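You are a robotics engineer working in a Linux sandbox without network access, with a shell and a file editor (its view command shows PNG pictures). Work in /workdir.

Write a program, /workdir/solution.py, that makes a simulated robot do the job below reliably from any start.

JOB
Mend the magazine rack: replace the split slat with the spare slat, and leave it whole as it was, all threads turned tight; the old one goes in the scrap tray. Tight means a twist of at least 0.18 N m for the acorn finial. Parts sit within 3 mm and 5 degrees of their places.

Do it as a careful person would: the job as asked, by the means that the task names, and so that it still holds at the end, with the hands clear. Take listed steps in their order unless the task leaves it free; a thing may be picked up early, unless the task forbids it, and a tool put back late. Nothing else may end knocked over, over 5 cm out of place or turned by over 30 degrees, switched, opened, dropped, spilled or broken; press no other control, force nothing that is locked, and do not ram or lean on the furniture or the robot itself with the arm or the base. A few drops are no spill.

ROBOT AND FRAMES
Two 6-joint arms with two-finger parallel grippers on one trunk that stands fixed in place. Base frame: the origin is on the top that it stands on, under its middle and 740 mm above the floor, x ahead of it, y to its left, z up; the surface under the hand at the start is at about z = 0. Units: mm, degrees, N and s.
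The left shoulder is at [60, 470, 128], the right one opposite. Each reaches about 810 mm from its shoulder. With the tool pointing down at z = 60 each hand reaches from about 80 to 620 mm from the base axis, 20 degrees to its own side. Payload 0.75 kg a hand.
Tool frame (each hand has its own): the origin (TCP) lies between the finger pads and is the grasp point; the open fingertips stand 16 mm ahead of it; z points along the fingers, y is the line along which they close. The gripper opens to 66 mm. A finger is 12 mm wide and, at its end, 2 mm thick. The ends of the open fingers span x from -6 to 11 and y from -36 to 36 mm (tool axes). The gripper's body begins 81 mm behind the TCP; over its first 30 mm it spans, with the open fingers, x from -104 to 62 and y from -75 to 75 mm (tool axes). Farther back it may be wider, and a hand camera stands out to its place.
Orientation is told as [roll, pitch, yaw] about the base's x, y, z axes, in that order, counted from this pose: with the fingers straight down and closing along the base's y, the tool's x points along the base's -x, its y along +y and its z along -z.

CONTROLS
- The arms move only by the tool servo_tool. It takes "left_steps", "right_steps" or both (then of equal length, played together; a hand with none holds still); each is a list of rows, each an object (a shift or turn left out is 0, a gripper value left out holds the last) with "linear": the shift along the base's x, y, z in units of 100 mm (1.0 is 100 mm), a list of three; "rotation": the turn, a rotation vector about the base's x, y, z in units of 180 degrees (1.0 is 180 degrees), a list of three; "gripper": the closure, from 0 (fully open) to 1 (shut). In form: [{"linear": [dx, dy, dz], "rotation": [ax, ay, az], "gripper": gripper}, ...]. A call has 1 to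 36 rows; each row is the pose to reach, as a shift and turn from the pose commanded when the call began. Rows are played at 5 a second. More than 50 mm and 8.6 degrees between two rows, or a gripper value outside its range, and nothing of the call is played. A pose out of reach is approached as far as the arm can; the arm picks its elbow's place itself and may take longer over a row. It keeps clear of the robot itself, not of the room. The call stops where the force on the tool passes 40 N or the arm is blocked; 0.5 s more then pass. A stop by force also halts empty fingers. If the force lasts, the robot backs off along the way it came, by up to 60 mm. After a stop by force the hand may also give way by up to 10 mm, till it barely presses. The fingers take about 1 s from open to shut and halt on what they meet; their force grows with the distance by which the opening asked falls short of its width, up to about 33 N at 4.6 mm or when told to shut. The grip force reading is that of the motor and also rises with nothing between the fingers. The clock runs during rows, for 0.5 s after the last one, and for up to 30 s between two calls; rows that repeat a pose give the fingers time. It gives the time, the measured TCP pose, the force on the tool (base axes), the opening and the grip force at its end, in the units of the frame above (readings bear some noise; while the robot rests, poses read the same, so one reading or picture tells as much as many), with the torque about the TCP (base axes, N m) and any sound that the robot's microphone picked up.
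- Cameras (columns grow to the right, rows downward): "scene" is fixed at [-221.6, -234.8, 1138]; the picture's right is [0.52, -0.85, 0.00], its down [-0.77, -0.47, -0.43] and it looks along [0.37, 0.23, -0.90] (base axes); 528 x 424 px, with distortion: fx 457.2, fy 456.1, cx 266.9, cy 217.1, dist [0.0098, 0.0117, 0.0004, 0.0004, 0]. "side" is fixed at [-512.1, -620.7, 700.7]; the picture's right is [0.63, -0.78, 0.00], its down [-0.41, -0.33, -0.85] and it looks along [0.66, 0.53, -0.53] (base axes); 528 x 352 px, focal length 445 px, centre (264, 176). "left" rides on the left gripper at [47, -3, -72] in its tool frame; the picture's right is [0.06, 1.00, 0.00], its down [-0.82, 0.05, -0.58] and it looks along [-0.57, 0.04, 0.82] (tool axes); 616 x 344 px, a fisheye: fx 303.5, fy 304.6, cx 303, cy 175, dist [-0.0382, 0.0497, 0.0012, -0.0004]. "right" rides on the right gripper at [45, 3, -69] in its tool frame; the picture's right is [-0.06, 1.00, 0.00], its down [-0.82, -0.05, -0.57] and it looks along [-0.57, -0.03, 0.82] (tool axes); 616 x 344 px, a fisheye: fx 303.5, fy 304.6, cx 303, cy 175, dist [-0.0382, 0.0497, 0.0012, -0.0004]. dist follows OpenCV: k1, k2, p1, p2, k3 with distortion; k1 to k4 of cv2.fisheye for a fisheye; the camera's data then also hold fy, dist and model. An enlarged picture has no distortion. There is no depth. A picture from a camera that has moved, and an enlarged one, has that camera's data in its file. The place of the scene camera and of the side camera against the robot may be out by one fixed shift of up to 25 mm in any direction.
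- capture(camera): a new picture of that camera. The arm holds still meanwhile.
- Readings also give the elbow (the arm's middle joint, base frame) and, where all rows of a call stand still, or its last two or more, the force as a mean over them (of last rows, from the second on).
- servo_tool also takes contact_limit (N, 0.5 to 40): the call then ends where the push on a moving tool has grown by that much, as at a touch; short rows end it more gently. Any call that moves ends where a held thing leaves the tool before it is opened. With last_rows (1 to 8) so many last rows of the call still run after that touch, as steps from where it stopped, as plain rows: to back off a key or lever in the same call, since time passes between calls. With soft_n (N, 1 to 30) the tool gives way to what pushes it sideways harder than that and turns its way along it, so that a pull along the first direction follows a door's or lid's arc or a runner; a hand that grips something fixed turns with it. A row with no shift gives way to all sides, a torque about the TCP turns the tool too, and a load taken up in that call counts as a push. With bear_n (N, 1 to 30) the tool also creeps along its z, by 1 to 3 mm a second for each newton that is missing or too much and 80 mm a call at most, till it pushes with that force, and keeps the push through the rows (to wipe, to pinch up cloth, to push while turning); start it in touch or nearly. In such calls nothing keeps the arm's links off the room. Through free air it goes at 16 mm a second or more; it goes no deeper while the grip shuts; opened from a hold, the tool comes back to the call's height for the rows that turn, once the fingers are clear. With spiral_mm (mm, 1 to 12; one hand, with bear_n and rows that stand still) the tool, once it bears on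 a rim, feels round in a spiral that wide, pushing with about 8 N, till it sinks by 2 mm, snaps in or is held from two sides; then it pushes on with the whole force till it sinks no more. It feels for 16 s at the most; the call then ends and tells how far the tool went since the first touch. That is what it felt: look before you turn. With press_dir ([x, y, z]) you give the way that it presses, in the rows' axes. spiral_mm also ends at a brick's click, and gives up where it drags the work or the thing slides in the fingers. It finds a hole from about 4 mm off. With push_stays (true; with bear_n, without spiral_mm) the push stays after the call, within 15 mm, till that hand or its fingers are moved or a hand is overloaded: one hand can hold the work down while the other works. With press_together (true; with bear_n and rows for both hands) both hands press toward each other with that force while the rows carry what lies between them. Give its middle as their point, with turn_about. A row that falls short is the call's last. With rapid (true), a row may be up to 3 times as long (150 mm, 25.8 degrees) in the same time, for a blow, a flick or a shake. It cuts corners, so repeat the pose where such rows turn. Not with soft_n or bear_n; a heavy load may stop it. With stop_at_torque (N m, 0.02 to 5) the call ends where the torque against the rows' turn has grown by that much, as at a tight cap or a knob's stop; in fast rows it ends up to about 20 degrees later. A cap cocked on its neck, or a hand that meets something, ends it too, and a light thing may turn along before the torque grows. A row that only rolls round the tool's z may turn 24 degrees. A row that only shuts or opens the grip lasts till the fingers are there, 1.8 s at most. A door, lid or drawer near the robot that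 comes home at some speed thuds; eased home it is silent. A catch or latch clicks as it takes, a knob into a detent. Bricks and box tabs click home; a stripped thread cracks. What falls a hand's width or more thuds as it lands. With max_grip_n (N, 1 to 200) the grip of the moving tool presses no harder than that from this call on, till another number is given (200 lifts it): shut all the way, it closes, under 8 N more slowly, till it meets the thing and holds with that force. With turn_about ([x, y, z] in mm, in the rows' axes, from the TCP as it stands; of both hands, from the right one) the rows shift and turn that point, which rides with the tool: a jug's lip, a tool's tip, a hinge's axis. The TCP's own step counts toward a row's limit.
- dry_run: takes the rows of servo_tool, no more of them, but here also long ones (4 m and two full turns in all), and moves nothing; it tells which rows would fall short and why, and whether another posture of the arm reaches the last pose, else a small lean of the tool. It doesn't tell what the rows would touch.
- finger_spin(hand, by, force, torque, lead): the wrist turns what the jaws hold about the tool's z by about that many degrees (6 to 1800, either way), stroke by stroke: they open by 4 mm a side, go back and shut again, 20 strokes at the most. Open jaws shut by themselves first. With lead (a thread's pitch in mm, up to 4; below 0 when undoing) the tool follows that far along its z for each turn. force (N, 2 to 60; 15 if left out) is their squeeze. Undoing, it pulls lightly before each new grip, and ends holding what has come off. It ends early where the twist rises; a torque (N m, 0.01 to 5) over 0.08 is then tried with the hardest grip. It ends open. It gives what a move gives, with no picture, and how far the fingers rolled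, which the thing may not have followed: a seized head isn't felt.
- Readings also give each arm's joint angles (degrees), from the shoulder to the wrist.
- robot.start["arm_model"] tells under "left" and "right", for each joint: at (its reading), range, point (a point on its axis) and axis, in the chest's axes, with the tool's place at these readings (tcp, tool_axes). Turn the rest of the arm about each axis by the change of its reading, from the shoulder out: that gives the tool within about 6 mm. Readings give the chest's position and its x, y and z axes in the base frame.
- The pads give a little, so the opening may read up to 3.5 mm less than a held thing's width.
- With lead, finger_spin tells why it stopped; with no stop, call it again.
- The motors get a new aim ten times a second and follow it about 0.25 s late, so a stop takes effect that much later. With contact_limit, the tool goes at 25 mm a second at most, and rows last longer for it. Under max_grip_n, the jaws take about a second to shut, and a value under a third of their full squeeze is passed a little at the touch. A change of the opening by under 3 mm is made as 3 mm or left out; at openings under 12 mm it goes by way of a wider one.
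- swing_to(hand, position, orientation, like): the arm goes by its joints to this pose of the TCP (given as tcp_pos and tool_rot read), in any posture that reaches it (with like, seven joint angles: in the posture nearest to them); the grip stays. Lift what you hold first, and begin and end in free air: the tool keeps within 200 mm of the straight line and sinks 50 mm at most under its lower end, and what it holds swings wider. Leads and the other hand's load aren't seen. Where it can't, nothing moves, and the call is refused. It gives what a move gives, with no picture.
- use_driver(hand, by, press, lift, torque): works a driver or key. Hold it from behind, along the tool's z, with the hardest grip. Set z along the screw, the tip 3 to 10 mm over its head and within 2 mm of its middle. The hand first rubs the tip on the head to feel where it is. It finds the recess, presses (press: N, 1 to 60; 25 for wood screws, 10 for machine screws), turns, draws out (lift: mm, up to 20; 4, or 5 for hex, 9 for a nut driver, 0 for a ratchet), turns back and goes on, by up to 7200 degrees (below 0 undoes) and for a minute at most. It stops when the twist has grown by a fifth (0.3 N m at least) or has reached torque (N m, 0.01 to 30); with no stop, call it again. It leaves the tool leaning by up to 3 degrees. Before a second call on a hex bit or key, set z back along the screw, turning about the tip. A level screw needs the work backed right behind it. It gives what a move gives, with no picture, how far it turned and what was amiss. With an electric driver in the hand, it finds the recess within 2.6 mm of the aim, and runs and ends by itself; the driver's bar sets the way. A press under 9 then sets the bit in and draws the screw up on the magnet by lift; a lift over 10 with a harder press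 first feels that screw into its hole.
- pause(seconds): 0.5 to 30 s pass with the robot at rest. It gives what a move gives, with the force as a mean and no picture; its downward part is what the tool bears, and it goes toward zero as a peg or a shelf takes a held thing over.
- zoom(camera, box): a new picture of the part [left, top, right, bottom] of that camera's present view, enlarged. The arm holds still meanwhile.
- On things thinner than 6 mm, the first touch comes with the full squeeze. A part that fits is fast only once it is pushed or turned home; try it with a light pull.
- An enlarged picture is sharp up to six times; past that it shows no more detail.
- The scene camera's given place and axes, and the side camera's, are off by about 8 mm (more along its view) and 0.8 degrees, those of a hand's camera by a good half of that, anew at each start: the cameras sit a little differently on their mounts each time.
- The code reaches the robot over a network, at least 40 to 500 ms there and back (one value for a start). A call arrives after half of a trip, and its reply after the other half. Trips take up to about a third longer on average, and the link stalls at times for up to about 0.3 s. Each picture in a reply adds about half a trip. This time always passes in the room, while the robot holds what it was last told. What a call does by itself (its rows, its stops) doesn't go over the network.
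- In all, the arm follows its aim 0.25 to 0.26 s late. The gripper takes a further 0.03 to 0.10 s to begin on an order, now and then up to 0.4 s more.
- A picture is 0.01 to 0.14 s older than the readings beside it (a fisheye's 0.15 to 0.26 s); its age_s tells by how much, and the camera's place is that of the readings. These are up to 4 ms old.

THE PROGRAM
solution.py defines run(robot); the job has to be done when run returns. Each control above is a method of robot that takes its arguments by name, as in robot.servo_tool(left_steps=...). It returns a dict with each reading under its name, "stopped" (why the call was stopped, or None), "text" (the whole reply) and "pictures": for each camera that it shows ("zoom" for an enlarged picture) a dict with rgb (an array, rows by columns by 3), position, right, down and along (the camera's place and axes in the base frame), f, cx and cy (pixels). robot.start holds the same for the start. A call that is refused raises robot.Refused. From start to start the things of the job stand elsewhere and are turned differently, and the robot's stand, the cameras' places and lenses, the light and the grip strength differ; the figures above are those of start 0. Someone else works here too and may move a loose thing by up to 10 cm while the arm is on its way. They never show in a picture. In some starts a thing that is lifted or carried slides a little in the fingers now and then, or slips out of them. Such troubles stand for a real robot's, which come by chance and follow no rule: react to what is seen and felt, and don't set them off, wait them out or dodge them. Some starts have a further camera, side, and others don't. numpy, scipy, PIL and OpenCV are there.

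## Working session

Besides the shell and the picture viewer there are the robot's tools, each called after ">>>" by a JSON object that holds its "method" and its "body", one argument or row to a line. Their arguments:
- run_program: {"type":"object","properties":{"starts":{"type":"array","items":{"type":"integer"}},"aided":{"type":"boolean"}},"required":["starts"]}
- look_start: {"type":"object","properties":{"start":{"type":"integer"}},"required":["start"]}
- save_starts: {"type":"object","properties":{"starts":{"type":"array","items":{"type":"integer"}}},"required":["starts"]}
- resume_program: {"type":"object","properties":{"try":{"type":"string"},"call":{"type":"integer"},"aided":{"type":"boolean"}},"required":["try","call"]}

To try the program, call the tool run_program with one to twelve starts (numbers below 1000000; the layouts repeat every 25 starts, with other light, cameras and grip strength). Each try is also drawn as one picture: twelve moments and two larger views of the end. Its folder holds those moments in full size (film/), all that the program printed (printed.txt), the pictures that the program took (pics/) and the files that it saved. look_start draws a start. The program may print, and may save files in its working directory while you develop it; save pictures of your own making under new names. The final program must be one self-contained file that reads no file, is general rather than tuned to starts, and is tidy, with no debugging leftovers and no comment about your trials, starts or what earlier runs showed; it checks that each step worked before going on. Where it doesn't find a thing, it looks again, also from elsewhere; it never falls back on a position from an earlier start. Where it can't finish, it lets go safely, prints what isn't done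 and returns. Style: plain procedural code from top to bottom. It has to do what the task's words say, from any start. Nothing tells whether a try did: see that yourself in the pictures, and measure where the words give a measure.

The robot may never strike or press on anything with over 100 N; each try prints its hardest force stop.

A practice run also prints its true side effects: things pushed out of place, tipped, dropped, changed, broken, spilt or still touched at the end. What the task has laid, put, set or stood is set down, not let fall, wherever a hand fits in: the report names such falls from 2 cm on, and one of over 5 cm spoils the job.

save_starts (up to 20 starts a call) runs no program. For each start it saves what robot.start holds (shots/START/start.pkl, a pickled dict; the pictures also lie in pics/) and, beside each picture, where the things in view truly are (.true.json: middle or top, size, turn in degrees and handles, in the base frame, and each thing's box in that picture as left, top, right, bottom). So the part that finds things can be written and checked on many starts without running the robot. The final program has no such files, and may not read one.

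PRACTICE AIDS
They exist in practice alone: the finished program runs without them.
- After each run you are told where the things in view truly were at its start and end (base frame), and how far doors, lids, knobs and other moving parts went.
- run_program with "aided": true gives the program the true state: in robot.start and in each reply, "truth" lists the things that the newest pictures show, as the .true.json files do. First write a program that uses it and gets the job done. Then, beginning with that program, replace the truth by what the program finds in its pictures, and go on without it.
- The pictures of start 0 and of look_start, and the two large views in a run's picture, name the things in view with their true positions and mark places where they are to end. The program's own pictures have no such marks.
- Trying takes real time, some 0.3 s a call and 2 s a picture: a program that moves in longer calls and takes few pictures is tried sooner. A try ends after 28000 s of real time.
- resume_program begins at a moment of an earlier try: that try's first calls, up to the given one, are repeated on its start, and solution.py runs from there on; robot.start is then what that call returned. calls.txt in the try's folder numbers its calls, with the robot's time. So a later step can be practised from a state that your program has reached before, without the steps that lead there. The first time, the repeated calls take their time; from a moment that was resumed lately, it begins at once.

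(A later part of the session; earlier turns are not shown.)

```bash
cd /workdir; cat src/i_job.py src/g_room.py
```

```text
# ---------------------------------------------------------------- the steps of the job

def take(world, name):
    """Takes a part from the rack or from the bench. Gives the hand that holds it."""
    hand = "right" if name == "right finial" else "left"
    if name in world["fitted"]:
        mounted(world, name, world["seats"][name], (0.3, 0.6, 0.3, 0.1, 0.3, 0.2))
    if world["parent"].get(name) == "rack":
        if (unscrew if kind(name) == "finial" else take_bar)(world, hand, name):
            return hand
        let_go(world, hand, name)
        lose_track(world, name)
    return take_from_bench(world, name, [hand] if kind(name) == "finial" else HANDS)


def survey(world):
    find(world, "rack")
    search(world, "leaflet")
    for hand in HANDS:
        calibrate(world, hand)
        rest(world, hand)
    find(world, "tray")
    find(world, "spare slat")
    split = list(SEATS)[-1 - split_level(world)]
    world["seats"].update({"split slat": SEATS[split], "spare slat": SEATS[split]})
    world["fitted"] = world["fitted"] - {split} | {"split slat"}
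    world["above"] = list(SEATS)[:list(SEATS).index(split)]
    define(world, "home", np.eye(4), np.zeros(6), "rack")
    hang(world, "home", None)


def rack_in_reach(world):
    return working_leeway(world, located(world, "rack")) > -3


def bring_rack_into_reach(world):
    if rack_in_reach(world):
        return
    gap, hand, stops = plan_slide(world, working_places(world))
    if gap < 15 and "spare slat" in world["shapes"] and world["parent"]["spare slat"] is None:
        wider, _, world["rack's way"] = plan_slide(world, working_places(world, "spare slat"), "spare slat")
        if wider > gap + 6:
            park(world, take(world, "spare slat"))
            gap, hand, stops = plan_slide(world, working_places(world))
    log('PLAN', gap, hand, [(stop[:2, 3], heading(stop)) for stop in stops])
    world["rack's way"] = stops[1:]
    slide_rack(world, hand, stops, 4)


def take_off(world, name):
    bring_rack_into_reach(world)
    park(world, take(world, name))


def scrap(world, name):
    if name not in world["fitted"] and in_tray(world, name):
        return
    bring_rack_into_reach(world)
    hand = take(world, name)
    held = held_by(world, hand)
    travel(world, hand, tool_for(world, held, raised(tray_place(world, hand, held), 200)), within=8)
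    loosen(world, "tray", ON_BENCH * (3, 3, 0, 0, 0, 1))
    if not see_loose(world, hand, "tray"):
        find(world, "tray")
    set_down(world, hand, held, tray_place(world, hand, held))
    if not in_tray(world, held):
        lose_track(world, held)
        raise RuntimeError(f"the {name} does not lie in the tray")


def refit(world, name):
    for _ in range(5):
        bring_rack_into_reach(world)
        hand = take(world, name)
        if form(held_by(world, hand)) == "fallen slat":
            hand = hand_over(world, hand, name)
        if form(held_by(world, hand)) == "fallen finial":
            stand_up(world, hand, name)
        elif rack_in_reach(world) and well_held(world, hand, name):
            return (fit_bar if kind(name) in BARS else screw_on)(world, hand, name)
        else:
            park(world, hand)
    raise RuntimeError(f"the {name} cannot be gripped so as to fit it")


def put_rack_back(world):
    for _ in range(3):
        _, hand, stops = plan_slide(world, home_places(world))
        log('PLAN', hand, [(stop[:2, 3], heading(stop)) for stop in stops])
        if np.linalg.norm(offset(stops[1], located(world, "rack")) * (1, 1, 0, 0, 0, 2)) < 2.5:
            break
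        slide_rack(world, hand, stops, 2)


def steps_of(world):
    """What is to be done, in order: the words for it, the function that does it, and the part."""
    return [("slide the rack into reach", bring_rack_into_reach),
            *[(f"take off the {name}", take_off, name) for name in world["above"]],
            ("lay the split slat in the scrap tray", scrap, "split slat"),
            *[(f"fit the {name}", refit, name) for name in ["spare slat"] + world["above"][::-1]],
            ("slide the rack back", put_rack_back)]


# ---------------------------------------------------------------- mishaps

def clear_hands(world):
    """Opens the fingers that carry nothing, and draws both hands back."""
    for hand in HANDS:
        if not held_by(world, hand):
            set_grip(world, hand, world["reading"][hand + "_opening"] + GRIP_SPARE)
        rest(world, hand)


def empty_hands(world):
    for hand in HANDS:
        if held_by(world, hand):
            park(world, hand)


def look_in_seat(world, name):
    """Sees whether a part that was lost over its place in the rack has come to rest there."""
    seat = world["seats"][name]
    if np.linalg.norm((located(world, "rack") @ seat - located(world, name))[:2, 3]) > 25:
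        return
    for hand in HANDS:
        stand_by(world, hand)
    mounted(world, name, raised(seat, 3), (2, 2, 6, 2, 2, 1))
    points = carry(located(world, name), edge_points([BULK[form(name)]]))
    seen = [look(world, hand, name, points=points)[0] for hand in HANDS]
    if not any(seen) or world["frames"][name][2, 3] < seat[2, 3] - 4:
        lose_track(world, name)


def recover(world):
    """Frees the hands and finds out how things stand."""
    clear_hands(world)
    if "home" not in world["frames"]:
        return empty_hands(world)
    viewer = min(HANDS, key=lambda hand: held_by(world, hand) is not None)
    travel(world, viewer, within_reach(world, viewer, raised(located(world, "rack") @ viewpoint(viewer), 60)), within=15)
    if not rack_seen(world, viewer):
        find(world, "rack")
    empty_hands(world)
    for name in set(world["seats"]) & set(world["frames"]) - set(world["shapes"]) - world["fitted"]:
        look_in_seat(world, name)


def persist(world, words, step, *details):
    """Does a step; after a mishap it starts the step afresh. Tells whether it was done."""
    for attempt in range(8):
        try:
            if attempt:
                recover(world)
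            step(world, *details)
            return True
        except (RuntimeError, world["robot"].Refused) as trouble:
            log(traceback.format_exc())
            print(f"Trying to {words}: {trouble}")
    return False


def run(robot):
    world = new_world(robot)
    steps = [("mend the rack",)]
    if persist(world, "look the job over", survey):
        steps = steps_of(world)
        while steps and persist(world, *steps[0]):
            steps.pop(0)
    for last_step in (empty_hands, clear_hands):
        persist(world, "leave the hands clear", last_step)
    print("Not done: " + "; ".join(step[0] for step in steps) if steps else "The rack is mended.")


# ---------------------------------------------------------------- where there is room

# The trunk, the wall behind the bench, and the feet of the arms.
FIXTURES = [lathed([(45, 0), (45, 400)], ROBOT, 8), block((585, 600), (-720, 570), (0, 800), PAPER)] + [
    part for side in (-1, 1) for part in placed(
        [lathed([(105, 0), (105, 25)], ROBOT, 12), lathed([(100, 0), (100, 180), (85, 260)], ROBOT, 16)], shift(60, side * 470))]
WORK_AREA = np.array([[20.0, -480.0], [510.0, 500.0]])
# Where each kind of part is best set down (as by the left hand), so that room is left for the others.
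PARK_NEAR = {"finial": (400, 262), "rail": (560, 230), "slat": (360, 620)}
RACK_FOOT = edge_points([block((-14, DEPTH + 14), (-150, 150), (0, 30), WALNUT)], 10)
LEAN, GRIP_SPARE, FOREARM_RADIUS = 15.0, 24.0, 35.0


def rack_at(place):
    return placed([BULK["rack"]], place)


def obstacles(world, *without):
    return FIXTURES + [placed([BULK[form(name)]], located(world, name))[0] for name in world["shapes"]
                       if name not in without and world["parent"][name] is None]


def gaps_to(solids, points):
    """How far each set of points stays from all of the solids."""
    points = points.astype(np.float32)
    return np.min([(points @ planes[:, :3].T + planes[:, 3]).max(-1).min(-1)
                   for planes in (part["planes"].astype(np.float32) for part in solids)], 0)


def room(solids, frames, points):
    """How far the points, carried by each of the frames, stay from all of the solids."""
    return gaps_to(solids, np.einsum("...ij,nj->...ni", frames[..., :3, :3], points) + frames[..., None, :3, 3])


def hand_points(opening):
    fingers = finger_solids(opening)[:6]
    return np.vstack([edge_points(HAND_BODY, 25), np.unique(edge_points(fingers, 30).round(), axis=0)])


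def grip_on(name, hand, along=12.0, lean=0.0):
    """The tool's pose in the frame of a part; on a bar the wrist leans toward the hand's own side."""
    if kind(name) == "finial":
        return tool_pose(Z * GRIP_HEIGHT[form(name)], 90, lean)
    return tool_pose((0, SIDE[hand] * along, GRIP_HEIGHT[form(name)]), -90 * SIDE[hand], LEAN + lean)


def well_held(world, hand, name):
    """Whether the part lies in the fingers about as it has to for fitting it."""
    miss = offset(grip_on(name, hand, 0), inverse(world["frames"][name]))
    return np.linalg.norm(miss[:3]) < 35 and np.linalg.norm(miss[3:]) < 10


def ease(world, hand, name, tools, solids):
    """The least of the room for hand and forearm and of the arm's leeway, at these poses and on the way down to them."""
    above = tools.copy()
    above[:, 2, 3] = CARRY_HEIGHT
    wrists, directions = tools[:, :3, 3] - HAND_LENGTH * tools[:, :3, 2], forearms(world, hand, tools)[1]
    forearm = wrists[:, None] - np.arange(0, 200, 20)[:, None] * directions[:, None]
    return np.min([room(solids, tools, hand_points(WIDTH[form(name)] + GRIP_SPARE)), gaps_to(solids, forearm) - FOREARM_RADIUS,
                   10 + leeway(world, hand, tools), np.maximum(10 + leeway(world, hand, above), 2)], 0)


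def ways_to_take(name, hand):
    """For each way: how far the part's frame is turned, as its symmetry allows, the grip, and its drawback."""
    if form(name) == "fallen finial":  # The fingers point toward its foot, so that it can be stood up.
        return [(0, spin(Z * yaw) @ grip_on(name, hand, lean=lean), 0) for yaw, lean in ((0, 45), (180, -38))]
    if form(name) == "finial":
        return [(yaw, grip_on(name, hand, lean=lean), 11 * (lean != 0) + 0.02 * abs(lean))
                for yaw in range(0, 360, 15) for lean in (0, 30, -20, -35)]
    if form(name) == "fallen slat":  # The middle is left for the other hand.
        return [(yaw, grip_on(name, hand, along), 0.1 * (95 - along)) for yaw in (0, 180) for along in (95, 70, 45, 20, 0)]
    return [(yaw, grip_on(name, hand, along, lean),
             11 * (abs(along) > 25 or lean != 0) + 0.02 * (abs(along - 12) + abs(lean)) + yaw / 90)
            for yaw in (0, 180) for along in (12, 0, -12, 22, -22, 45, -45, 70, -70, 95, -95) for lean in (0, 20, -45)]


def choose_grip(world, name, hands, solids):
    """How to take a part from the bench: the room left, the hand, the part's frame as it is turned, and the grip."""
    choices = []
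    for hand in hands:
        ways = [(located(world, name) @ spin(Z * yaw), grip, drawback) for yaw, grip, drawback in ways_to_take(name, hand)]
        tools = np.array([frame @ grip for frame, grip, _ in ways])
        eases, twists = ease(world, hand, name, tools, solids), wrist_places(world, hand, tools)[2]
        for (frame, grip, drawback), room_left, twist in zip(ways, eases, twists):
            merit = min(room_left, 18) - drawback - 0.002 * abs(twist) + 0.01 * SIDE[hand] * frame[1, 3]
            choices.append((merit if room_left > 0 else room_left - 100, room_left, hand, frame, grip))
    return max(choices, key=lambda choice: choice[0])[1:]


def parking_place(world, hand, name):
    """A free place on the bench where the hand can set its part down and take it again."""
    solids = obstacles(world) + [part for place in world["rack's way"] for part in rack_at(place)]
    grid = bench_grid(*WORK_AREA, 10.0).reshape(-1, 3) + Z * STANDS_AT[form(name)]
    frames = np.array([upright(*point, yaw) for yaw in range(0, 360, 90) for point in grid])
    grips = (inverse(world["frames"][name]), grip_on(name, hand))
    frames = frames[np.min([leeway(world, hand, frames @ grip) for grip in grips], 0) > 5]
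    points = edge_points([BULK[form(name)]], 15)
    corners = np.einsum("fij,nj->fni", frames[:, :2, :3], points) + frames[:, None, :2, 3]
    frames = frames[np.all((corners > WORK_AREA[0] - 15) & (corners < WORK_AREA[1]), axis=(1, 2))]
    gaps = room(solids, frames, np.vstack([points, points + np.sign(points) * X * GRIP_SPARE / 2]))
    frames, gaps = frames[gaps > 6], gaps[gaps > 6]
    enough = np.minimum(gaps / 3, 6.5) if kind(name) == "slat" else np.minimum(gaps / 1.5, 18)
    scores = np.min([enough] + [ease(world, hand, name, frames @ grip, solids) for grip in grips], 0)
    frames, scores = frames[scores > 2], scores[scores > 2]
    if len(frames) == 0:
        raise RuntimeError(f"there is no room to set the {name} down")
    twists = wrist_places(world, hand, frames @ grips[0])[2] - wrist_places(world, hand, located(world, hand))[2]
    scores -= 0.02 * np.linalg.norm(frames[:, :2, 3] * (1, SIDE[hand]) - PARK_NEAR[kind(name)], axis=1) + 0.005 * np.abs(twists)
    return frames[scores.argmax()]


def tray_place(world, hand, name):
    options = [(x, yaw) for x in (0, 6, -6, 12, -12) for yaw in (0, 180)]
    frames = np.array([located(world, "tray") @ upright(x, 0, TRAY_FLOOR + STANDS_AT[form(name)], yaw) for x, yaw in options])
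    scores = np.minimum(ease(world, hand, name, frames @ inverse(world["frames"][name]), obstacles(world, "tray")), 12)
    return frames[np.argmax(scores - [0.3 * abs(x) for x, _ in options])]


def viewpoint(hand):
    """From where, in the rack's frame, this hand watches the other one's work."""
    return tool_pose((60, SIDE[hand] * 215, 250), -108 * SIDE[hand], 25)


def rack_grip(hand):
    return tool_pose((DEPTH, SIDE[hand] * 12, RAIL_TOP - 3), -90 * SIDE[hand], LEAN)


def working_leeway(world, racks):
    """How well both arms reach the side of the rack that comes apart."""
    return np.min([leeway(world, hand, racks @ tool) for hand in HANDS for tool in (
        slat_seat(0) @ grip_on("slat", hand, 0), shift(z=CARRY_HEIGHT) @ grip_on("slat", hand), viewpoint(hand),
        tool_pose((0, SIDE[hand] * POST_Y, CARRY_HEIGHT), 0))], 0)


def crowding(gaps):
    return 40 * np.exp(-np.maximum(gaps, -30) / 8)


def working_places(world, *without):
    """The best places for the rack to be worked on, each with its merit."""
    grid = bench_grid((170, -100), (231, 101), 4.0).reshape(-1, 3)
    racks = np.array([upright(*point, yaw) for point in grid for yaw in range(-20, 21, 4)])
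    reach_left = working_leeway(world, racks)
    racks, reach_left = racks[reach_left > 2], reach_left[reach_left > 2]
    merits = 0.6 * np.minimum(reach_left, 20) - 0.3 * np.degrees(np.abs(racks[:, 1, 0]))
    merits -= crowding(room(obstacles(world, "rack", *without), racks, RACK_FOOT))
    return [(racks[k], merits[k]) for k in np.argsort(-merits)[:40]]


def home_places(world):
    """Where the rack stood, and places close by in case something is in the way there now."""
    return [(located(world, "home") @ shift(x, y), -np.hypot(x, y) - 40 * (x != 0 or y != 0))
            for x in range(-30, 31, 15) for y in range(-30, 31, 15)]


def places_clear_of(world, hand, name, tool):
    """Places close to the rack's present one, each with the merit of the room that it leaves this hand at this pose."""
    places = [shift(x, y) @ located(world, "rack") for x in range(-90, 91, 15) for y in range(-90, 91, 15)]
    return [(place, 2 * min(ease(world, hand, name, tool[None], rack_at(place))[0], 15)) for place in places]


def plan_slide(world, goals, *without):
    """The best way to slide the rack to one of the goals: the room that it leaves, the hand, and its stops."""
    first, solids = located(world, "rack"), obstacles(world, "rack", *without)
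    plans = []
    for goal, merit in goals:
        for corner in (between(first, goal, 0.5), upright(first[0, 3], goal[1, 3], 0, heading(goal)),
                       upright(goal[0, 3], first[1, 3], 0, heading(first))):
            way = np.array([between(*leg, share) for leg in ((first, corner), (corner, goal)) for share in (0.3, 0.6, 1)])
            length = np.linalg.norm(np.diff([first[:3, 3], corner[:3, 3], goal[:3, 3]], axis=0), axis=1).sum()
            gaps = room(solids, way, RACK_FOOT)
            for hand in HANDS:
                reach_left = leeway(world, hand, np.array([first, corner, goal]) @ rack_grip(hand)).min()
                worth = merit - crowding(gaps).mean() - 0.02 * length + 0.2 * min(reach_left, 35) - 100 * (reach_left < 0)
                plans.append((worth, gaps.min(), hand, [corner, goal]))
    return max(plans, key=lambda plan: plan[0])[1:]
```

```bash
cd /workdir; cat src/d_world.py src/f_find.py
```

```text
# ---------------------------------------------------------------- what is known, and how well
# Every uncertain quantity (an arm's errors, a camera's mount, a thing's pose) is a frame of six numbers
# that hangs on a parent. One Kalman filter holds them all, so each picture improves all that it bears on.

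HANDS = ("left", "right")
SIDE = {"left": 1, "right": -1}
JOINTS = [0, 1, 3, 4, 5, 6]
PLAY = np.array([0.45, 0.45, 0.45, 0.1, 0.1, 0.1])
ON_BENCH = np.array([1, 1, 0, 0, 0, 1])


def arm_chain(world, hand, angles):
    """The tool's pose at these joint angles, and its change per degree of each joint."""
    model = world["models"][hand]
    frame = shift(*world["chest"])
    axes, points = [], []
    for joint, angle in zip(JOINTS, angles):
        axis, point = unit(np.array(model["axis"][joint])), np.array(model["point"][joint])
        axes.append(frame[:3, :3] @ axis)
        points.append(carry(frame, point))
        frame = frame @ spin(axis * (angle - model["at"][joint]), point)
    tool = frame @ pose(model["tcp"], Rotation.from_matrix(np.transpose(model["tool_axes"])).as_matrix())
    return tool, np.vstack([np.radians(np.cross(axes, tool[:3, 3] - points)).T, np.transpose(axes)])


def angles_for(world, hand, tool, start):
    """The joint angles near start that bring the ideal arm to the pose tool, or None."""
    angles = np.array(start, float)
    for _ in range(40):
        frame, rates = arm_chain(world, hand, angles)
        miss = np.r_[tool[:3, 3] - frame[:3, 3], turn_of(tool[:3, :3] @ frame[:3, :3].T)]
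        if np.abs(miss).max() < 0.01:
            return angles
        step = np.linalg.lstsq(rates, miss, rcond=1e-4)[0]
        angles += step * min(1, 25 / np.abs(step).max())
    return None


def located(world, name, frames=None):
    frames = frames or world["frames"]
    if name is None:
        return np.eye(4)
    if name in HANDS:
        return tool_at(world, name, world["angles"][name], frames)
    return located(world, world["parent"][name], frames) @ frames[name]


def tool_at(world, hand, angles, frames=None):
    """Where the tool truly is when the joints read these angles."""
    frames = frames or world["frames"]
    ideal = arm_chain(world, hand, angles + frames[hand + " joints"])[0]
    return base_error(world, hand, frames) @ ideal @ frames[hand + " tool"] @ frames[hand + " play"]


def base_error(world, hand, frames):
    foot = shift(*world["models"][hand]["point"][1])
    return foot @ frames[hand + " base"] @ inverse(foot)


def held_by(world, hand):
    return next((name for name in world["shapes"] if world["parent"][name] == hand), None)


def ancestry(world, name):
    if name in HANDS:
        return {name + part for part in (" joints", " base", " tool", " play")}
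    return set() if name is None else {name} | ancestry(world, world["parent"][name])


def stepped(value, step):
    return value + step if value.ndim == 1 else nudged(value, step)


def slot(world, name):
    start = 6 * list(world["frames"]).index(name)
    return slice(start, start + 6)


def define(world, name, value, doubts, parent=None):
    if name not in world["frames"]:
        world["cover"] = np.pad(world["cover"], (0, 6))
    world["frames"][name], world["parent"][name] = value, parent
    rows = slot(world, name)
    world["cover"][rows] = world["cover"][:, rows] = 0
    loosen(world, name, doubts)


def loosen(world, name, doubts):
    rows = slot(world, name)
    world["cover"][rows, rows] += np.diag(np.square(doubts) + 1e-6)


def relation(world, origin, name):
    """The pose of name in the axes of origin, and its change with everything that is uncertain."""
    def between(frames):
        return inverse(located(world, origin, frames)) @ located(world, name, frames)

    frames = world["frames"]
    now = between(frames)
    slopes = np.zeros((6, len(world["cover"])))
    for key in ancestry(world, origin) ^ ancestry(world, name):
        changes = [offset(now, between({**frames, key: stepped(frames[key], step)})) for step in 0.01 * np.eye(6)]
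        slopes[:, slot(world, key)] = np.transpose(changes) / 0.01
    return now, slopes


def hang(world, name, parent):
    """From now on name moves with parent."""
    value, slopes = relation(world, parent, name)
    change = np.eye(len(world["cover"]))
    change[slot(world, name)] = slopes
    world["cover"] = change @ world["cover"] @ change.T
    world["frames"][name], world["parent"][name] = value, parent


def lose_track(world, name):
    """Only the last place of name is known from now on."""
    hang(world, name, None)
    world["shapes"].pop(name, None)


def force_onto(world, name, value, keep, doubts):
    """Gives name a new value; only the steps marked in keep are still in doubt as they were."""
    rows = slot(world, name)
    world["frames"][name] = value
    world["cover"][rows] *= np.reshape(keep, (6, 1))
    world["cover"][:, rows] *= keep
    loosen(world, name, doubts)


def learn(world, slopes, expected, step, left_over):
    gain = world["cover"] @ slopes.T @ np.linalg.inv(expected)
    change = gain @ step
    world["cover"] = world["cover"] - gain @ (expected - left_over) @ gain.T
    world["cover"] = (world["cover"] + world["cover"].T) / 2
    for name, value in world["frames"].items():
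        world["frames"][name] = stepped(value, change[slot(world, name)])


def read_pose(reading, hand):
    axes = Rotation.from_euler("xyz", reading[hand + "_tool_rot"], degrees=True).as_matrix()
    return pose(reading[hand + "_tcp_pos"], axes @ FINGERS_DOWN)


def take_reading(world, reading):
    """Takes in a reply. The play of an arm that has moved is no longer what it was."""
    world["reading"] = reading
    for hand in HANDS:
        told = np.array(reading[hand + "_joint angles"])[JOINTS]
        angles = angles_for(world, hand, read_pose(reading, hand), told)
        angles = told if angles is None else angles
        travel = np.abs(angles - world["angles"].get(hand, angles)).max()
        world["angles"][hand] = angles
        if travel > 0.01:
            kept = 0.93 * np.exp(-travel / 25)
            play = nudged(np.eye(4), kept * offset(np.eye(4), world["frames"][hand + " play"]))
            force_onto(world, hand + " play", play, np.full(6, kept), PLAY * np.sqrt(1 - kept ** 2))
    return reading


def new_world(robot):
    start = robot.start
    world = {"robot": robot, "models": start["arm_model"], "chest": (0, 0, round(start["chest position"][2])),
             "frames": {}, "parent": {}, "cover": np.zeros((0, 0)), "angles": {}, "shapes": {}, "stated": {},
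             "seats": dict(SEATS), "fitted": set(SEATS), "rack's way": [], "lens": {}, "command": {}, "lag": {},
             "sure": {}, "gripped": {}}
    take_reading(world, start)
    for hand in HANDS:
        define(world, hand + " joints", np.zeros(6), (0.8, 0.6, 0.6, 2.5, 1.8, 3.0))
        define(world, hand + " base", np.eye(4), (6, 6, 3, 0.4, 0.4, 0.1))
        define(world, hand + " tool", np.eye(4), (1.2, 1.0, 1.2, 0.3, 0.3, 0.3))
        define(world, hand + " play", np.eye(4), PLAY)
        world["command"][hand] = read_pose(start, hand)
        world["lag"][hand] = USUAL_LAG.copy()
        world["sure"][hand] = False
    for camera, picture in start["pictures"].items():
        world["lens"][camera] = picture
        if camera in HANDS:
            world["stated"][camera] = inverse(read_pose(start, camera)) @ stated_pose(picture)
            define(world, camera + " camera", world["stated"][camera], (5, 4, 6, 0.5, 0.5, 0.5), camera)
        else:
            world["stated"][camera] = stated_pose(picture)
            define(world, camera + " camera", stated_pose(picture), (12, 12, 18, 0.8, 0.8, 0.8))
    return world


# ---------------------------------------------------------------- looking

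# What one picture cannot tell: at best, and of a bar that is seen end on from the hand that holds it.
BLUR, END_ON_BLUR = (0.15, 0.15, 0.15, 0.05, 0.05, 0.05), (0.15, 1.0, 1.0, 1.0, 1.0, 0.08)


def viewed(world, camera, picture):
    """Hangs the picture's own frame (an enlarged one is turned) on its camera."""
    stated = world["stated"][camera]
    if camera in HANDS:
        stated = read_pose(world["reading"], camera) @ stated
    turned = (inverse(stated) @ stated_pose(picture))[:3, :3]
    enlarged = "model" not in picture and picture["f"] > 1.05 * world["lens"][camera]["f"]
    define(world, "picture", pose(axes=turned if enlarged else None), (0.1, 0.1, 0.2, 0.05, 0.05, 0.05), camera + " camera")
    return picture


def snap(world, camera, points=None, margin=15):
    """A new picture; enlarged to the given points (base frame) where that gains detail."""
    lens = world["lens"][camera]
    rows, columns = lens["rgb"].shape[:2]
    if points is not None:
        pixels = project(lens, carry(inverse(located(world, camera + " camera")), points))
        low = np.clip(pixels.min(0) - margin, 0, [columns - 60, rows - 60])
        high = np.clip(pixels.max(0) + margin, low + 60, [columns, rows])
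        if np.max(high - low) < 0.6 * columns:
            box = [int(value) for value in (*low, *high)]
            return viewed(world, camera, world["robot"].zoom(camera=camera, box=box)["pictures"]["zoom"])
    return viewed(world, camera, world["robot"].capture(camera=camera)["pictures"][camera])


def shape_of(world, name):
    if name in HANDS:
        return finger_solids(world["reading"][name + "_opening"])
    return world["shapes"][name]


def in_the_way(world, name):
    """The solids of all but name, in the axes of the newest picture."""
    back = inverse(located(world, "picture"))
    return [part for other in (*HANDS, *world["shapes"]) if other != name
            for part in placed(shape_of(world, other), back @ located(world, other))]


def sight(world, picture, name, solids=None, hidden_by=(), least=0.35, spacing=6.0):
    """Finds name in the newest picture and learns from it. Gives the share of its outline that was found."""
    solids = solids or shape_of(world, name)
    guess, slopes = relation(world, "picture", name)
    end_on = kind(name) in BARS and world["parent"]["picture"] == f"{world['parent'][name]} camera"
    expected = slopes @ world["cover"] @ slopes.T + np.diag(np.square(END_ON_BLUR if end_on else BLUR))
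    found = fit(picture, solids, guess, np.linalg.cholesky(expected), placed(hidden_by, guess) + in_the_way(world, name), spacing)
    step = offset(guess, found["pose"])
    surprise = np.sqrt(step @ np.linalg.solve(expected, step))
    good = found["share"] >= least and found["count"] >= 8 and surprise < 6
    TRACE(world, picture, name, found, step, surprise, good)
    if good:
        learn(world, slopes, expected, step, found["cover"])
    return found["share"] if good else 0.0


def copied(world):
    return dict(world, frames=dict(world["frames"]), parent=dict(world["parent"]), cover=world["cover"].copy())


def sight_anew(world, picture, name, doubts, least):
    """Like sight; if name shows poorly, it may have moved by several times the doubts, and the best fit counts."""
    trials = []
    for amount in (0, 4, 12):
        trial = copied(world)
        loosen(trial, name, np.minimum(amount * np.array(doubts), (25, 25, 12, 10, 3, 6)))
        trials.append((sight(trial, picture, name, least=least) * (1 - 0.01 * amount), trial))
        if trials[-1][0] > least + 0.12:
            break
    share, trial = max(trials, key=lambda entry: entry[0])
    if share:
        world.update(trial)
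    return share > 0


def sight_fingers(world, picture, hand):
    fingers = shape_of(world, hand)
    return sight(world, picture, hand, fingers[:2], fingers[2:], least=0.74, spacing=3.0)


# ---------------------------------------------------------------- finding things

BENCH = np.array([[-40.0, -560.0], [600.0, 560.0]])
# For each stuff, the least and the most brightness, redness and yellowness against the lit bench.
COLOUR_RANGES = {WALNUT: [(-2.0, 0.14, 0.08), (-0.15, 0.48, 0.8)], ASH: [(-0.75, -0.02, 0.11), (0.6, 0.24, 0.8)],
                 RED: [(-2.0, 0.45, -0.3), (0.6, 2.0, 0.4)], PAPER: [(0.08, -0.2, -0.3), (1.0, 0.05, -0.03)]}
# How much of its outline has to show, and how strongly its colour, before a thing counts as found.
LEAST_SHARE = {"slat": 0.35, "rail": 0.35, "finial": 0.2, "tray": 0.42, "rack": 0.38, "leaflet": 0.5}
LEAST_CONTRAST = {"slat": 0.6, "rail": 0.6, "finial": 0.5, "tray": 0.6, "rack": 0.2, "leaflet": 0.2}
CELL = 4.0


def bench_grid(low, high, spacing):
    xs, ys = (np.arange(first, last, spacing) for first, last in zip(low, high))
    return np.stack([*np.meshgrid(xs, ys, indexing="ij"), np.zeros((len(xs), len(ys)))], -1)


def look_up(world, picture, image, points):
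    """What image (one value a pixel of the newest picture) holds at these points; not a number outside it."""
    points = carry(inverse(located(world, "picture")), points)
    pixels = project(picture, points)
    return np.where(inside(picture, pixels) & (points[..., 2] > 0), sample(image, pixels), np.nan)


def against_bench(world, picture):
    smooth = cv2.GaussianBlur(shades(picture), (0, 0), 0.7)
    points = bench_grid((0, -450), (500, 450), 10).reshape(-1, 3)
    bench = np.column_stack([look_up(world, picture, smooth[..., k].copy(), points) for k in range(3)])
    bench = bench[np.isfinite(bench[:, 0])]
    bench = bench if len(bench) > 100 else smooth.reshape(-1, 3)
    return smooth - np.median(bench[bench[:, 0] >= np.median(bench[:, 0])], 0)


def likeness(world, picture, name, *unmasked):
    """How much each pixel looks like the stuff of name; not a number where another thing or a finger shows."""
    stuff = BULK[form(name)]["stuff"]
    low, high = np.array(COLOUR_RANGES[stuff])
    relative = against_bench(world, picture)
    if stuff == ASH:  # Pale wood loses its colour in strong light.
        relative += np.clip(relative[..., :1], 0, 0.5) * (0, 0.15, 0.3)
    image = np.clip(np.minimum(relative - low, high - relative) / (0.25, 0.1, 0.1) + 0.5, 0, 1).prod(-1).astype(np.float32)
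    covers = [(other, BULK[form(other)]) for other in world["shapes"] if other not in (name, *unmasked)]
    for other, part in covers + [(hand, part) for hand in HANDS for part in shape_of(world, hand)[:6]]:
        points = carry(inverse(located(world, "picture")) @ located(world, other), edge_points([part], 8))
        points = points[points[:, 2] > 0.3 * np.linalg.norm(points, axis=1)]
        if len(points) > 2:
            cv2.fillConvexPoly(image, cv2.convexHull(project(picture, points).astype(np.int32)), np.nan)
    return image


def probes(name):
    """Points just inside the patches of name and around them, with weights that measure the contrast."""
    points, weights = [], []
    for frame, width, length in PATCHES[form(name)]:
        for gap, weight in ((0, 1.0), (22, -0.8)):
            corners = np.array([(1, 1, 0), (1, -1, 0), (-1, -1, 0), (-1, 1, 0)]) * [width + gap, length + gap, 0]
            ring = np.vstack([np.linspace(first, last, int(np.linalg.norm(last - first) / 25) + 2, endpoint=False)
                              for first, last in zip(corners, np.roll(corners, 1, 0))])
            points.append(carry(frame, ring))
            weights.append(np.full(len(ring), weight / len(ring)))
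    return np.vstack(points), np.concatenate(weights) / (len(weights) / 2)


def likely_places(world, picture, image, name):
    """The places on the bench where name stands out most in its likeness, best first."""
    yaws = {"finial": [0], "rack": range(-45, 46, 3), "leaflet": range(-60, 61, 2)}.get(kind(name), range(-90, 90, 2))
    points, weights = probes(name)
    border = int(np.linalg.norm(points[:, :2], axis=1).max() / CELL) + 2
    grid = bench_grid(BENCH[0] - border * CELL, BENCH[1] + border * CELL, CELL)
    heights = np.round((points[:, 2] + STANDS_AT[form(name)]) / 4) * 4
    layers = {z: np.nan_to_num(look_up(world, picture, image, grid + Z * z)) for z in set(heights)}
    rows, columns = np.array(grid.shape[:2]) - 2 * border
    scores = np.zeros((len(yaws), rows, columns), np.float32)
    for score, yaw in zip(scores, yaws):
        cells = np.round(points @ turn(Z * yaw).T / CELL).astype(int) + border
        for (row, column, _), z, weight in zip(cells, heights, weights):
            score += np.float32(weight) * layers[z][row:row + rows, column:column + columns]
    best, places = scores.max(0), []
    while best.max() > 0.2 and len(places) < 4:
        row, column = np.unravel_index(best.argmax(), best.shape)
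        x, y, _ = grid[border + row, border + column]
        places.append(upright(x, y, 0, yaws[scores[:, row, column].argmax()]))
        cv2.circle(best, (int(column), int(row)), 10, 0, -1)
    return places


def contrast(world, picture, image, name):
    """How much more name looks like its stuff than its surroundings do; less if too little of it shows."""
    points, weights = probes(name)
    values = look_up(world, picture, image, carry(located(world, name), points))
    shown = weights[np.isfinite(values) & (weights > 0)].sum()
    return np.nan_to_num(values) @ weights / max(shown, 0.75)


def slid_along(world, picture, name):
    """How far a bar lies along its own length from where it is thought to be, judged by where its sides show."""
    if kind(name) not in BARS:
        return 0.0
    width, _, height = SHAPES[form(name)][0]["ends"].max((0, 1))
    frame = relation(world, "picture", name)[0]
    endless = block((-width, width), (-300, 300), (-height, height), BULK[form(name)]["stuff"], 0.6)
    edges = outline(picture, placed([endless], frame), in_the_way(world, name), 2.0)
    rim = edges["before"] != edges["behind"]
    if rim.sum() < 20:
        return 0.0
    match = support(np.zeros(len(rim)), *edge_evidence(picture, edges, 4)[2:], 1.5)[0][rim]
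    ys, slides = carry(inverse(frame), edges["points"][rim])[:, 1], np.arange(-140, 141, 2.0)
    length = (SHAPES[form(name)][0] if form(name) == "fallen slat" else BULK[form(name)])["ends"][..., 1].max()
    scores = (np.abs(ys - slides[:, None]) < length) @ (match - 0.3) - 0.04 * np.abs(slides)
    return slides[scores.argmax()]


def tried_at(world, picture, image, name, place):
    """Supposes that name is about at this place. Gives the share of its outline that shows, and what is then known."""
    shape = rack_solids(world["fitted"]) if name == "rack" else SHAPES[form(name)]
    least = max(LEAST_SHARE[kind(name)], 0.35)
    if name in world["frames"] and kind(name) in BARS and place[:3, 1] @ located(world, name)[:3, 1] < 0:
        place = place @ spin(Z * 180)
    for _ in range(2):
        trial = copied(world)
        stand(trial, name, place, 25 if name == "rack" else 12, 2.5)
        share = sight(trial, picture, name, shape, least=least - 0.1, spacing=4.0)
        slide = slid_along(trial, picture, name)
        place = located(trial, name) @ shift(y=slide)
        log('   place', name, place[:2, 3], heading(place), 'share', share, slide, contrast(trial, picture, image, name))
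        if not share or abs(slide) < 8:
            break
    trial["shapes"] = {**world["shapes"], name: shape}
    good = share >= least and abs(slide) < 12 and contrast(trial, picture, image, name) > LEAST_CONTRAST[kind(name)]
    return share * good, trial


def spot(world, picture, name):
    """Searches the whole newest picture for name, which stands or lies somewhere on the bench."""
    names = postures(name)
    for posture in names:
        world["shapes"].pop(posture, None)
    image = likeness(world, picture, names[0])
    for place in likely_places(world, picture, image, names[0]):
        share, best = tried_at(world, picture, image, names[0], place)
        for fallen in names[1:]:
            trials = [tried_at(world, picture, image, fallen, place @ spin(Z * yaw))
                      for yaw in (range(0, 360, 30) if kind(name) == "finial" else [0])]
            share, best = max([(share * 1.1, best)] + trials, key=lambda trial: trial[0])
        if share:
            world.update(best)
            return True
    return False


def still_there(world, picture, name, slack=24):
    """Whether the newest picture shows name about where it was; its place is then improved."""
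    share = sight(world, picture, name, least=0.55 if kind(name) == "finial" else 0.35)
    log('   there', name, slid_along(world, picture, name))
    return share > 0 and abs(slid_along(world, picture, name)) < slack


def stand(world, name, place, slip, twist):
    """Notes that name stands on the bench, about at this place."""
    place = upright(*place[:2, 3], STANDS_AT[form(name)], heading(place))
    tilt, twist = {"finial": (0.1, 0), "fallen finial": (15, 4 * twist)}.get(form(name), (0.1, twist))
    define(world, name, place, (slip, slip, 0.2, tilt, 0.1, twist))
```

```bash
cd /workdir; grep -n -E "HELD|slid|askew|not |STEP|step " runs/037_start61/log.txt | cut -c1-200 | head -80
```

```text
1:=== STEP 1 look the job over call 0 clock 0.0
2:  see 001 scene camera f507 rack share 0.43 n 208 step [ 7.13 13.44 -6.05  0.19  0.07  0.2 ] sur 0.7 sd [1.41 2.8  2.42 0.32 0.23 0.2 ] 
4:  see 002 scene camera f507 rack share 0.43 n 154 step [ 0.11  0.19 -0.26  0.04 -0.    0.02] sur 0.2 sd [1.13 2.22 1.88 0.26 0.18 0.16] REJECTED
5:  see 003 scene camera f507 leaflet share 0.79 n 155 step [-0.14  4.92  0.43  0.17 -0.19  1.37] sur 1.0 sd [1.32 0.85 1.47 0.24 0.23 0.27] 
8:  see 004 left camera f303 left share 0.87 n 172 step [ 4.77  3.43 -4.36  0.25  0.11  0.19] sur 1.5 sd [0.07 0.08 0.22 0.17 0.22 0.16] 
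10:  see 005 left camera f303 left share 0.87 n 178 step [ 0.04  0.   -0.04  0.05 -0.    0.07] sur 0.4 sd [0.07 0.07 0.19 0.13 0.16 0.12] 
12:  see 006 left camera f303 rack share 0.46 n 234 step [ 33.92 -31.01   8.23  -1.86  -1.83   1.1 ] sur 1.9 sd [0.45 0.8  0.6  0.14 0.15 0.1 ] 
14:  see 007 left camera f303 rack share 0.51 n 250 step [-0.15 -1.54 -0.89 -0.08  0.02  0.11] sur 1.2 sd [0.39 0.48 0.5  0.11 0.12 0.08] 
16:  see 008 left camera f303 rack share 0.50 n 247 step [ 1.91 -0.52 -0.63  0.07 -0.12  0.09] sur 1.0 sd [0.39 0.43 0.34 0.1  0.12 0.07] 
18:  see 009 left camera f303 rack share 0.58 n 179 step [-0.06 -0.4   0.01 -0.05  0.01 -0.03] sur 0.5 sd [0.41 0.45 0.45 0.09 0.13 0.08] 
21:  see 010 right camera f303 right share 0.90 n 179 step [ 3.29  0.29 -2.12 -0.08  0.15 -0.52] sur 1.3 sd [0.08 0.09 0.23 0.17 0.21 0.16] 
23:  see 011 right camera f303 right share 0.85 n 171 step [ 0.02  0.03 -0.02 -0.04  0.01 -0.05] sur 0.3 sd [0.07 0.07 0.2  0.13 0.16 0.13] 
25:  see 012 right camera f303 rack share 0.53 n 272 step [-7.74 12.41 25.12  3.08  1.86  1.84] sur 2.9 sd [0.46 0.7  0.47 0.12 0.14 0.1 ] 
27:  see 013 right camera f303 rack share 0.59 n 277 step [ 0.99 -2.27 -0.13 -0.16  0.08 -0.07] sur 1.2 sd [0.4  0.46 0.41 0.1  0.11 0.08] 
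29:  see 014 right camera f303 rack share 0.55 n 279 step [ 1.57 -1.79 -1.91 -0.34 -0.13  0.04] sur 1.4 sd [0.38 0.39 0.29 0.08 0.11 0.06] 
31:  see 015 right camera f303 rack share 0.55 n 186 step [ 0.25  0.47  0.55  0.08 -0.    0.  ] sur 0.8 sd [0.39 0.44 0.43 0.09 0.12 0.08] 
34:  see 016 left camera f303 rack share 0.53 n 79 step [-0.6   0.37  0.05  0.02  0.06 -0.02] sur 0.3 sd [0.75 0.82 0.83 0.16 0.19 0.13] 
35:  see 017 left camera f303 leaflet share 0.00 n 0 step [0. 0. 0. 0. 0. 0.] sur 0.0 sd [2.58 2.44 1.8  0.2  0.23 0.34] REJECTED
36:  see 018 left camera f303 tray share 0.70 n 248 step [-6.13  8.84 -1.6   0.17 -0.17 -1.79] sur 2.1 sd [0.28 0.3  0.65 0.2  0.19 0.14] 
39:  see 019 left camera f303 rack share 0.50 n 77 step [-0.5  -0.12  0.66 -0.02  0.07 -0.01] sur 0.8 sd [0.71 0.71 0.77 0.15 0.17 0.13] 
40:  see 020 left camera f303 leaflet share 0.00 n 0 step [0. 0. 0. 0. 0. 0.] sur 0.0 sd [2.56 2.39 1.67 0.19 0.21 0.34] REJECTED
43:  see 021 right camera f303 rack share 0.63 n 217 step [ 0.08  0.3   0.16  0.06 -0.05 -0.04] sur 0.6 sd [0.46 0.41 0.44 0.1  0.11 0.09] 
44:  see 022 right camera f303 leaflet share 0.84 n 16 step [ 1.11  0.93 -0.05  0.01 -0.01  0.02] sur 0.6 sd [1.15 0.72 1.04 0.17 0.18 0.31] 
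45:  see 023 right camera f303 spare slat share 0.53 n 67 step [ 0.05 -2.05 -0.03 -0.    0.02 -0.21] sur 0.2 sd [0.32 1.8  0.68 0.18 0.17 0.22] 
47:  see 024 right camera f303 fallen spare slat share 0.31 n 37 step [-4.02 -2.74 -0.01 -0.    0.01 -0.2 ] sur 0.4 sd [0.43 1.86 0.68 0.18 0.17 0.37] 
50:  see 025 right camera f303 rack share 0.56 n 266 step [ 0.13 -1.16 -0.87 -0.13  0.11 -0.05] sur 1.5 sd [0.26 0.39 0.28 0.11 0.08 0.07] 
55:=== STEP 2 slide the rack into reach call 43 clock 81.2
59:  see 026 right camera f303 rack share 0.65 n 179 step [ 0.25 -0.11  0.01 -0.06  0.06  0.  ] sur 0.7 sd [0.32 0.4  0.2  0.12 0.09 0.07] 
61:  see 027 right camera f303 rack share 0.60 n 150 step [ 0.11  0.63 -0.32  0.08  0.06  0.03] sur 1.4 sd [0.26 0.4  0.18 0.1  0.07 0.06] 
62:  see 028 right camera f303 rack share 0.56 n 96 step [-0.49  0.83 -0.22  0.03  0.05 -0.03] sur 1.1 sd [0.26 0.91 0.19 0.11 0.07 0.07] 
68:  see 029 right camera f303 rack share 0.63 n 107 step [-0.31 -0.24  0.1   0.03  0.07  0.44] sur 0.5 sd [0.29 1.05 0.19 0.14 0.08 0.07] 
75:  see 030 right camera f303 rack share 0.63 n 106 step [-0.25  0.43 -0.02  0.07  0.07 -0.03] sur 0.6 sd [0.29 1.   0.2  0.14 0.08 0.07] 
79:  see 031 right camera f303 rack share 0.66 n 165 step [-0.31 -1.23  0.53 -0.07  0.03 -0.14] sur 1.2 sd [0.3  0.53 0.23 0.14 0.08 0.08] 
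83:=== STEP 3 take off the right finial call 63 clock 111.9
85:  see 032 left camera f303 rack share 0.52 n 274 step [-0.47 -1.2  -0.22  0.07  0.02  0.01] sur 1.1 sd [0.26 0.34 0.27 0.07 0.09 0.07] 
87:  see 033 right camera f303 rack share 0.60 n 247 step [ 1.49 -0.4   0.11 -0.03 -0.22  0.05] sur 1.6 sd [0.33 0.27 0.31 0.08 0.1  0.06] 
90:  see 034 right camera f303 rack share 0.57 n 156 step [ 0.46 -0.02  0.53 -0.01 -0.27  0.  ] sur 1.9 sd [0.33 0.28 0.31 0.08 0.09 0.08] 
91:  see 035 left camera f303 rack share 0.49 n 259 step [ 0.57 -0.03 -0.22  0.04 -0.04  0.03] sur 0.6 sd [0.26 0.34 0.27 0.07 0.09 0.07] 
92:  see 036 left camera f303 right finial share 0.21 n 8 step [-0.03  0.   -0.06  0.   -0.03 -0.  ] sur 0.1 sd [0.46 0.47 1.04 1.   0.96 0.1 ] 
93:  see 037 left camera f1912 rack share 0.53 n 88 step [ 0.97 -0.52 -0.06 -0.08 -0.03  0.06] sur 2.1 sd [0.31 0.43 0.16 0.06 0.09 0.07] 
94:  see 038 left camera f1912 right finial share 0.29 n 28 step [-0.7   0.02  0.05  0.06 -0.27 -0.04] sur 1.7 sd [0.16 0.5  0.17 0.85 0.45 0.08] 
98:  see 039 right camera f303 rack share 0.59 n 191 step [ 0.73  3.31 -0.02  0.05 -0.15 -0.04] sur 2.2 sd [0.28 0.28 0.29 0.08 0.09 0.09] 
99:  see 040 left camera f303 rack share 0.49 n 258 step [-0.14  1.   -0.04  0.05  0.03 -0.37] sur 2.0 sd [0.25 0.32 0.26 0.07 0.08 0.07] 
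100:  see 041 left camera f303 right finial share 0.20 n 8 step [-0.15  0.02  0.11  0.   -0.15 -0.01] sur 0.3 sd [0.45 0.46 1.05 1.   0.96 0.1 ] REJECTED
101:  see 042 left camera f1886 rack share 0.54 n 86 step [ 0.83 -0.42 -0.11 -0.08 -0.03  0.01] sur 2.0 sd [0.29 0.42 0.16 0.06 0.09 0.07] 
102:  see 043 left camera f1886 right finial share 0.30 n 30 step [-0.78  0.05  0.14  0.15 -0.26 -0.04] sur 1.9 sd [0.15 0.5  0.16 0.83 0.44 0.08] 
106:  see 044 right camera f303 rack share 0.56 n 191 step [ 1.92  2.51  0.27 -0.02 -0.19  0.36] sur 2.3 sd [0.29 0.27 0.28 0.08 0.08 0.08] 
107:  see 045 left camera f303 rack share 0.50 n 259 step [ 0.26  0.88  0.04  0.04  0.01 -0.05] sur 1.1 sd [0.24 0.32 0.25 0.07 0.08 0.07] 
108:  see 046 left camera f303 right finial share 0.22 n 9 step [-0.13  0.02  0.05 -0.   -0.14 -0.01] sur 0.3 sd [0.44 0.46 0.99 1.   0.96 0.09] 
109:  see 047 left camera f1883 rack share 0.56 n 89 step [ 1.2  -0.54  0.04 -0.06  0.    0.14] sur 2.6 sd [0.28 0.41 0.15 0.06 0.08 0.06] 
110:  see 048 left camera f1883 right finial share 0.36 n 37 step [-0.6   0.02  0.12  0.26 -0.08 -0.03] sur 1.5 sd [0.15 0.49 0.14 0.81 0.39 0.08] 
115:  see 049 right camera f303 rack share 0.61 n 144 step [ 0.75  0.1  -0.06 -0.   -0.02 -0.15] sur 0.5 sd [0.35 0.3  0.33 0.08 0.1  0.1 ] 
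116:  see 050 right camera f303 right finial share 0.43 n 11 step [ 0.01  0.22  0.37 -0.08  0.01  0.  ] sur 0.3 sd [0.21 0.44 0.67 0.8  0.39 0.25] 
117:HELD True [ 0.28  0.01  0.33  0.01 -0.08 -0.  ]
119:  see 051 right camera f303 right finial share 0.84 n 34 step [ 0.02  0.21 -0.32 -0.08  0.01  0.  ] sur 0.2 sd [0.16 0.25 0.48 0.67 0.35 0.25] 
120:HELD True [ 0.52  0.02  0.03  0.02 -0.16 -0.  ]
125:  see 052 right camera f303 right finial share 0.76 n 33 step [-0.02  0.34 -0.49  0.01  0.02  0.02] sur 0.6 sd [0.2  0.29 0.67 0.18 0.18 0.3 ] 
129:=== STEP 4 take off the left finial call 137 clock 267.1
131:  see 053 right camera f303 rack share 0.59 n 295 step [ 0.06  0.37  0.42  0.02 -0.06 -0.03] sur 0.8 sd [0.25 0.32 0.24 0.07 0.09 0.07] 
133:  see 054 left camera f303 rack share 0.59 n 248 step [ 0.46  0.1   0.16 -0.   -0.16  0.1 ] sur 1.1 sd [0.32 0.28 0.31 0.07 0.1  0.07] 
137:  see 055 left camera f303 rack share 0.56 n 213 step [ 0.06 -1.73  0.66  0.03 -0.02  0.57] sur 1.9 sd [0.25 0.28 0.31 0.09 0.09 0.06] 
138:  see 056 right camera f303 rack share 0.59 n 291 step [ 0.19 -0.63 -0.16 -0.02 -0.03 -0.22] sur 1.3 sd [0.25 0.32 0.24 0.07 0.09 0.07] 
139:  see 057 right camera f303 left finial share 0.40 n 16 step [-0.    0.01 -0.08 -0.02 -0.01 -0.  ] sur 0.1 sd [0.44 0.46 0.67 1.   0.94 0.09] 
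140:  see 058 right camera f1896 rack share 0.53 n 88 step [ 0.59  0.48 -0.09  0.05 -0.07 -0.01] sur 1.4 sd [0.3  0.41 0.15 0.06 0.09 0.06] 
141:  see 059 right camera f1896 left finial share 0.50 n 48 step [-0.06  0.07  0.01 -0.34  0.36  0.  ] sur 0.5 sd [0.16 0.48 0.11 0.81 0.4  0.08] 
144:  see 060 left camera f303 rack share 0.57 n 230 step [-0.64  0.36  0.55  0.01 -0.03 -0.07] sur 1.0 sd [0.24 0.27 0.3  0.08 0.08 0.06] 
145:  see 061 right camera f303 rack share 0.60 n 298 step [ 0.28 -0.28 -0.1  -0.02 -0.01 -0.04] sur 0.5 sd [0.24 0.31 0.23 0.06 0.08 0.07] 
146:  see 062 right camera f303 left finial share 0.38 n 16 step [-0.03 -0.    0.11 -0.02 -0.04  0.  ] sur 0.1 sd [0.43 0.46 0.7  1.   0.94 0.09] 
147:  see 063 right camera f1893 rack share 0.55 n 89 step [ 0.32  0.61  0.16  0.09 -0.06  0.03] sur 1.5 sd [0.29 0.41 0.15 0.06 0.08 0.06] 
148:  see 064 right camera f1893 left finial share 0.51 n 51 step [-0.06  0.16 -0.12 -0.44  0.16  0.  ] sur 0.6 sd [0.16 0.48 0.1  0.79 0.41 0.08] 
151:  see 065 left camera f303 rack share 0.56 n 203 step [ 0.25 -0.37  0.29  0.02 -0.04 -0.06] sur 0.7 sd [0.26 0.27 0.3  0.08 0.09 0.07] 
152:  see 066 right camera f303 rack share 0.60 n 299 step [ 0.48 -0.06  0.13  0.01 -0.01 -0.1 ] sur 0.9 sd [0.23 0.3  0.23 0.06 0.08 0.06] 
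153:  see 067 right camera f303 left finial share 0.39 n 17 step [ 0.08  0.02  0.11 -0.05  0.13 -0.01] sur 0.2 sd [0.42 0.45 0.68 1.   0.93 0.09] 
154:  see 068 right camera f1893 rack share 0.55 n 93 step [ 0.1   0.33 -0.08  0.04 -0.07  0.07] sur 1.3 sd [0.27 0.4  0.15 0.06 0.08 0.06] 
155:  see 069 right camera f1893 left finial share 0.56 n 58 step [ 0.04  0.22 -0.2  -0.68  0.26 -0.  ] sur 0.9 sd [0.16 0.47 0.09 0.74 0.39 0.08] 
159:  see 070 left camera f303 rack share 0.55 n 133 step [-0.02 -0.03 -0.16  0.06  0.04 -0.06] sur 0.6 sd [0.36 0.31 0.34 0.08 0.11 0.1 ] 
160:  see 071 left camera f303 left finial share 0.51 n 14 step [ 0.04  0.23  0.32 -0.16  0.05  0.  ] sur 0.4 sd [0.21 0.37 0.6  0.73 0.39 0.24] 
161:HELD True [ 0.35  0.04  0.33  0.04 -0.19  0.  ]
163:  see 072 left camera f303 left finial share 0.87 n 36 step [-0.   -0.02 -0.13 -0.17  0.05  0.  ] sur 0.3 sd [0.16 0.24 0.44 0.62 0.35 0.24] 
164:HELD True [ 0.41  0.05  0.2   0.09 -0.35  0.  ]
```

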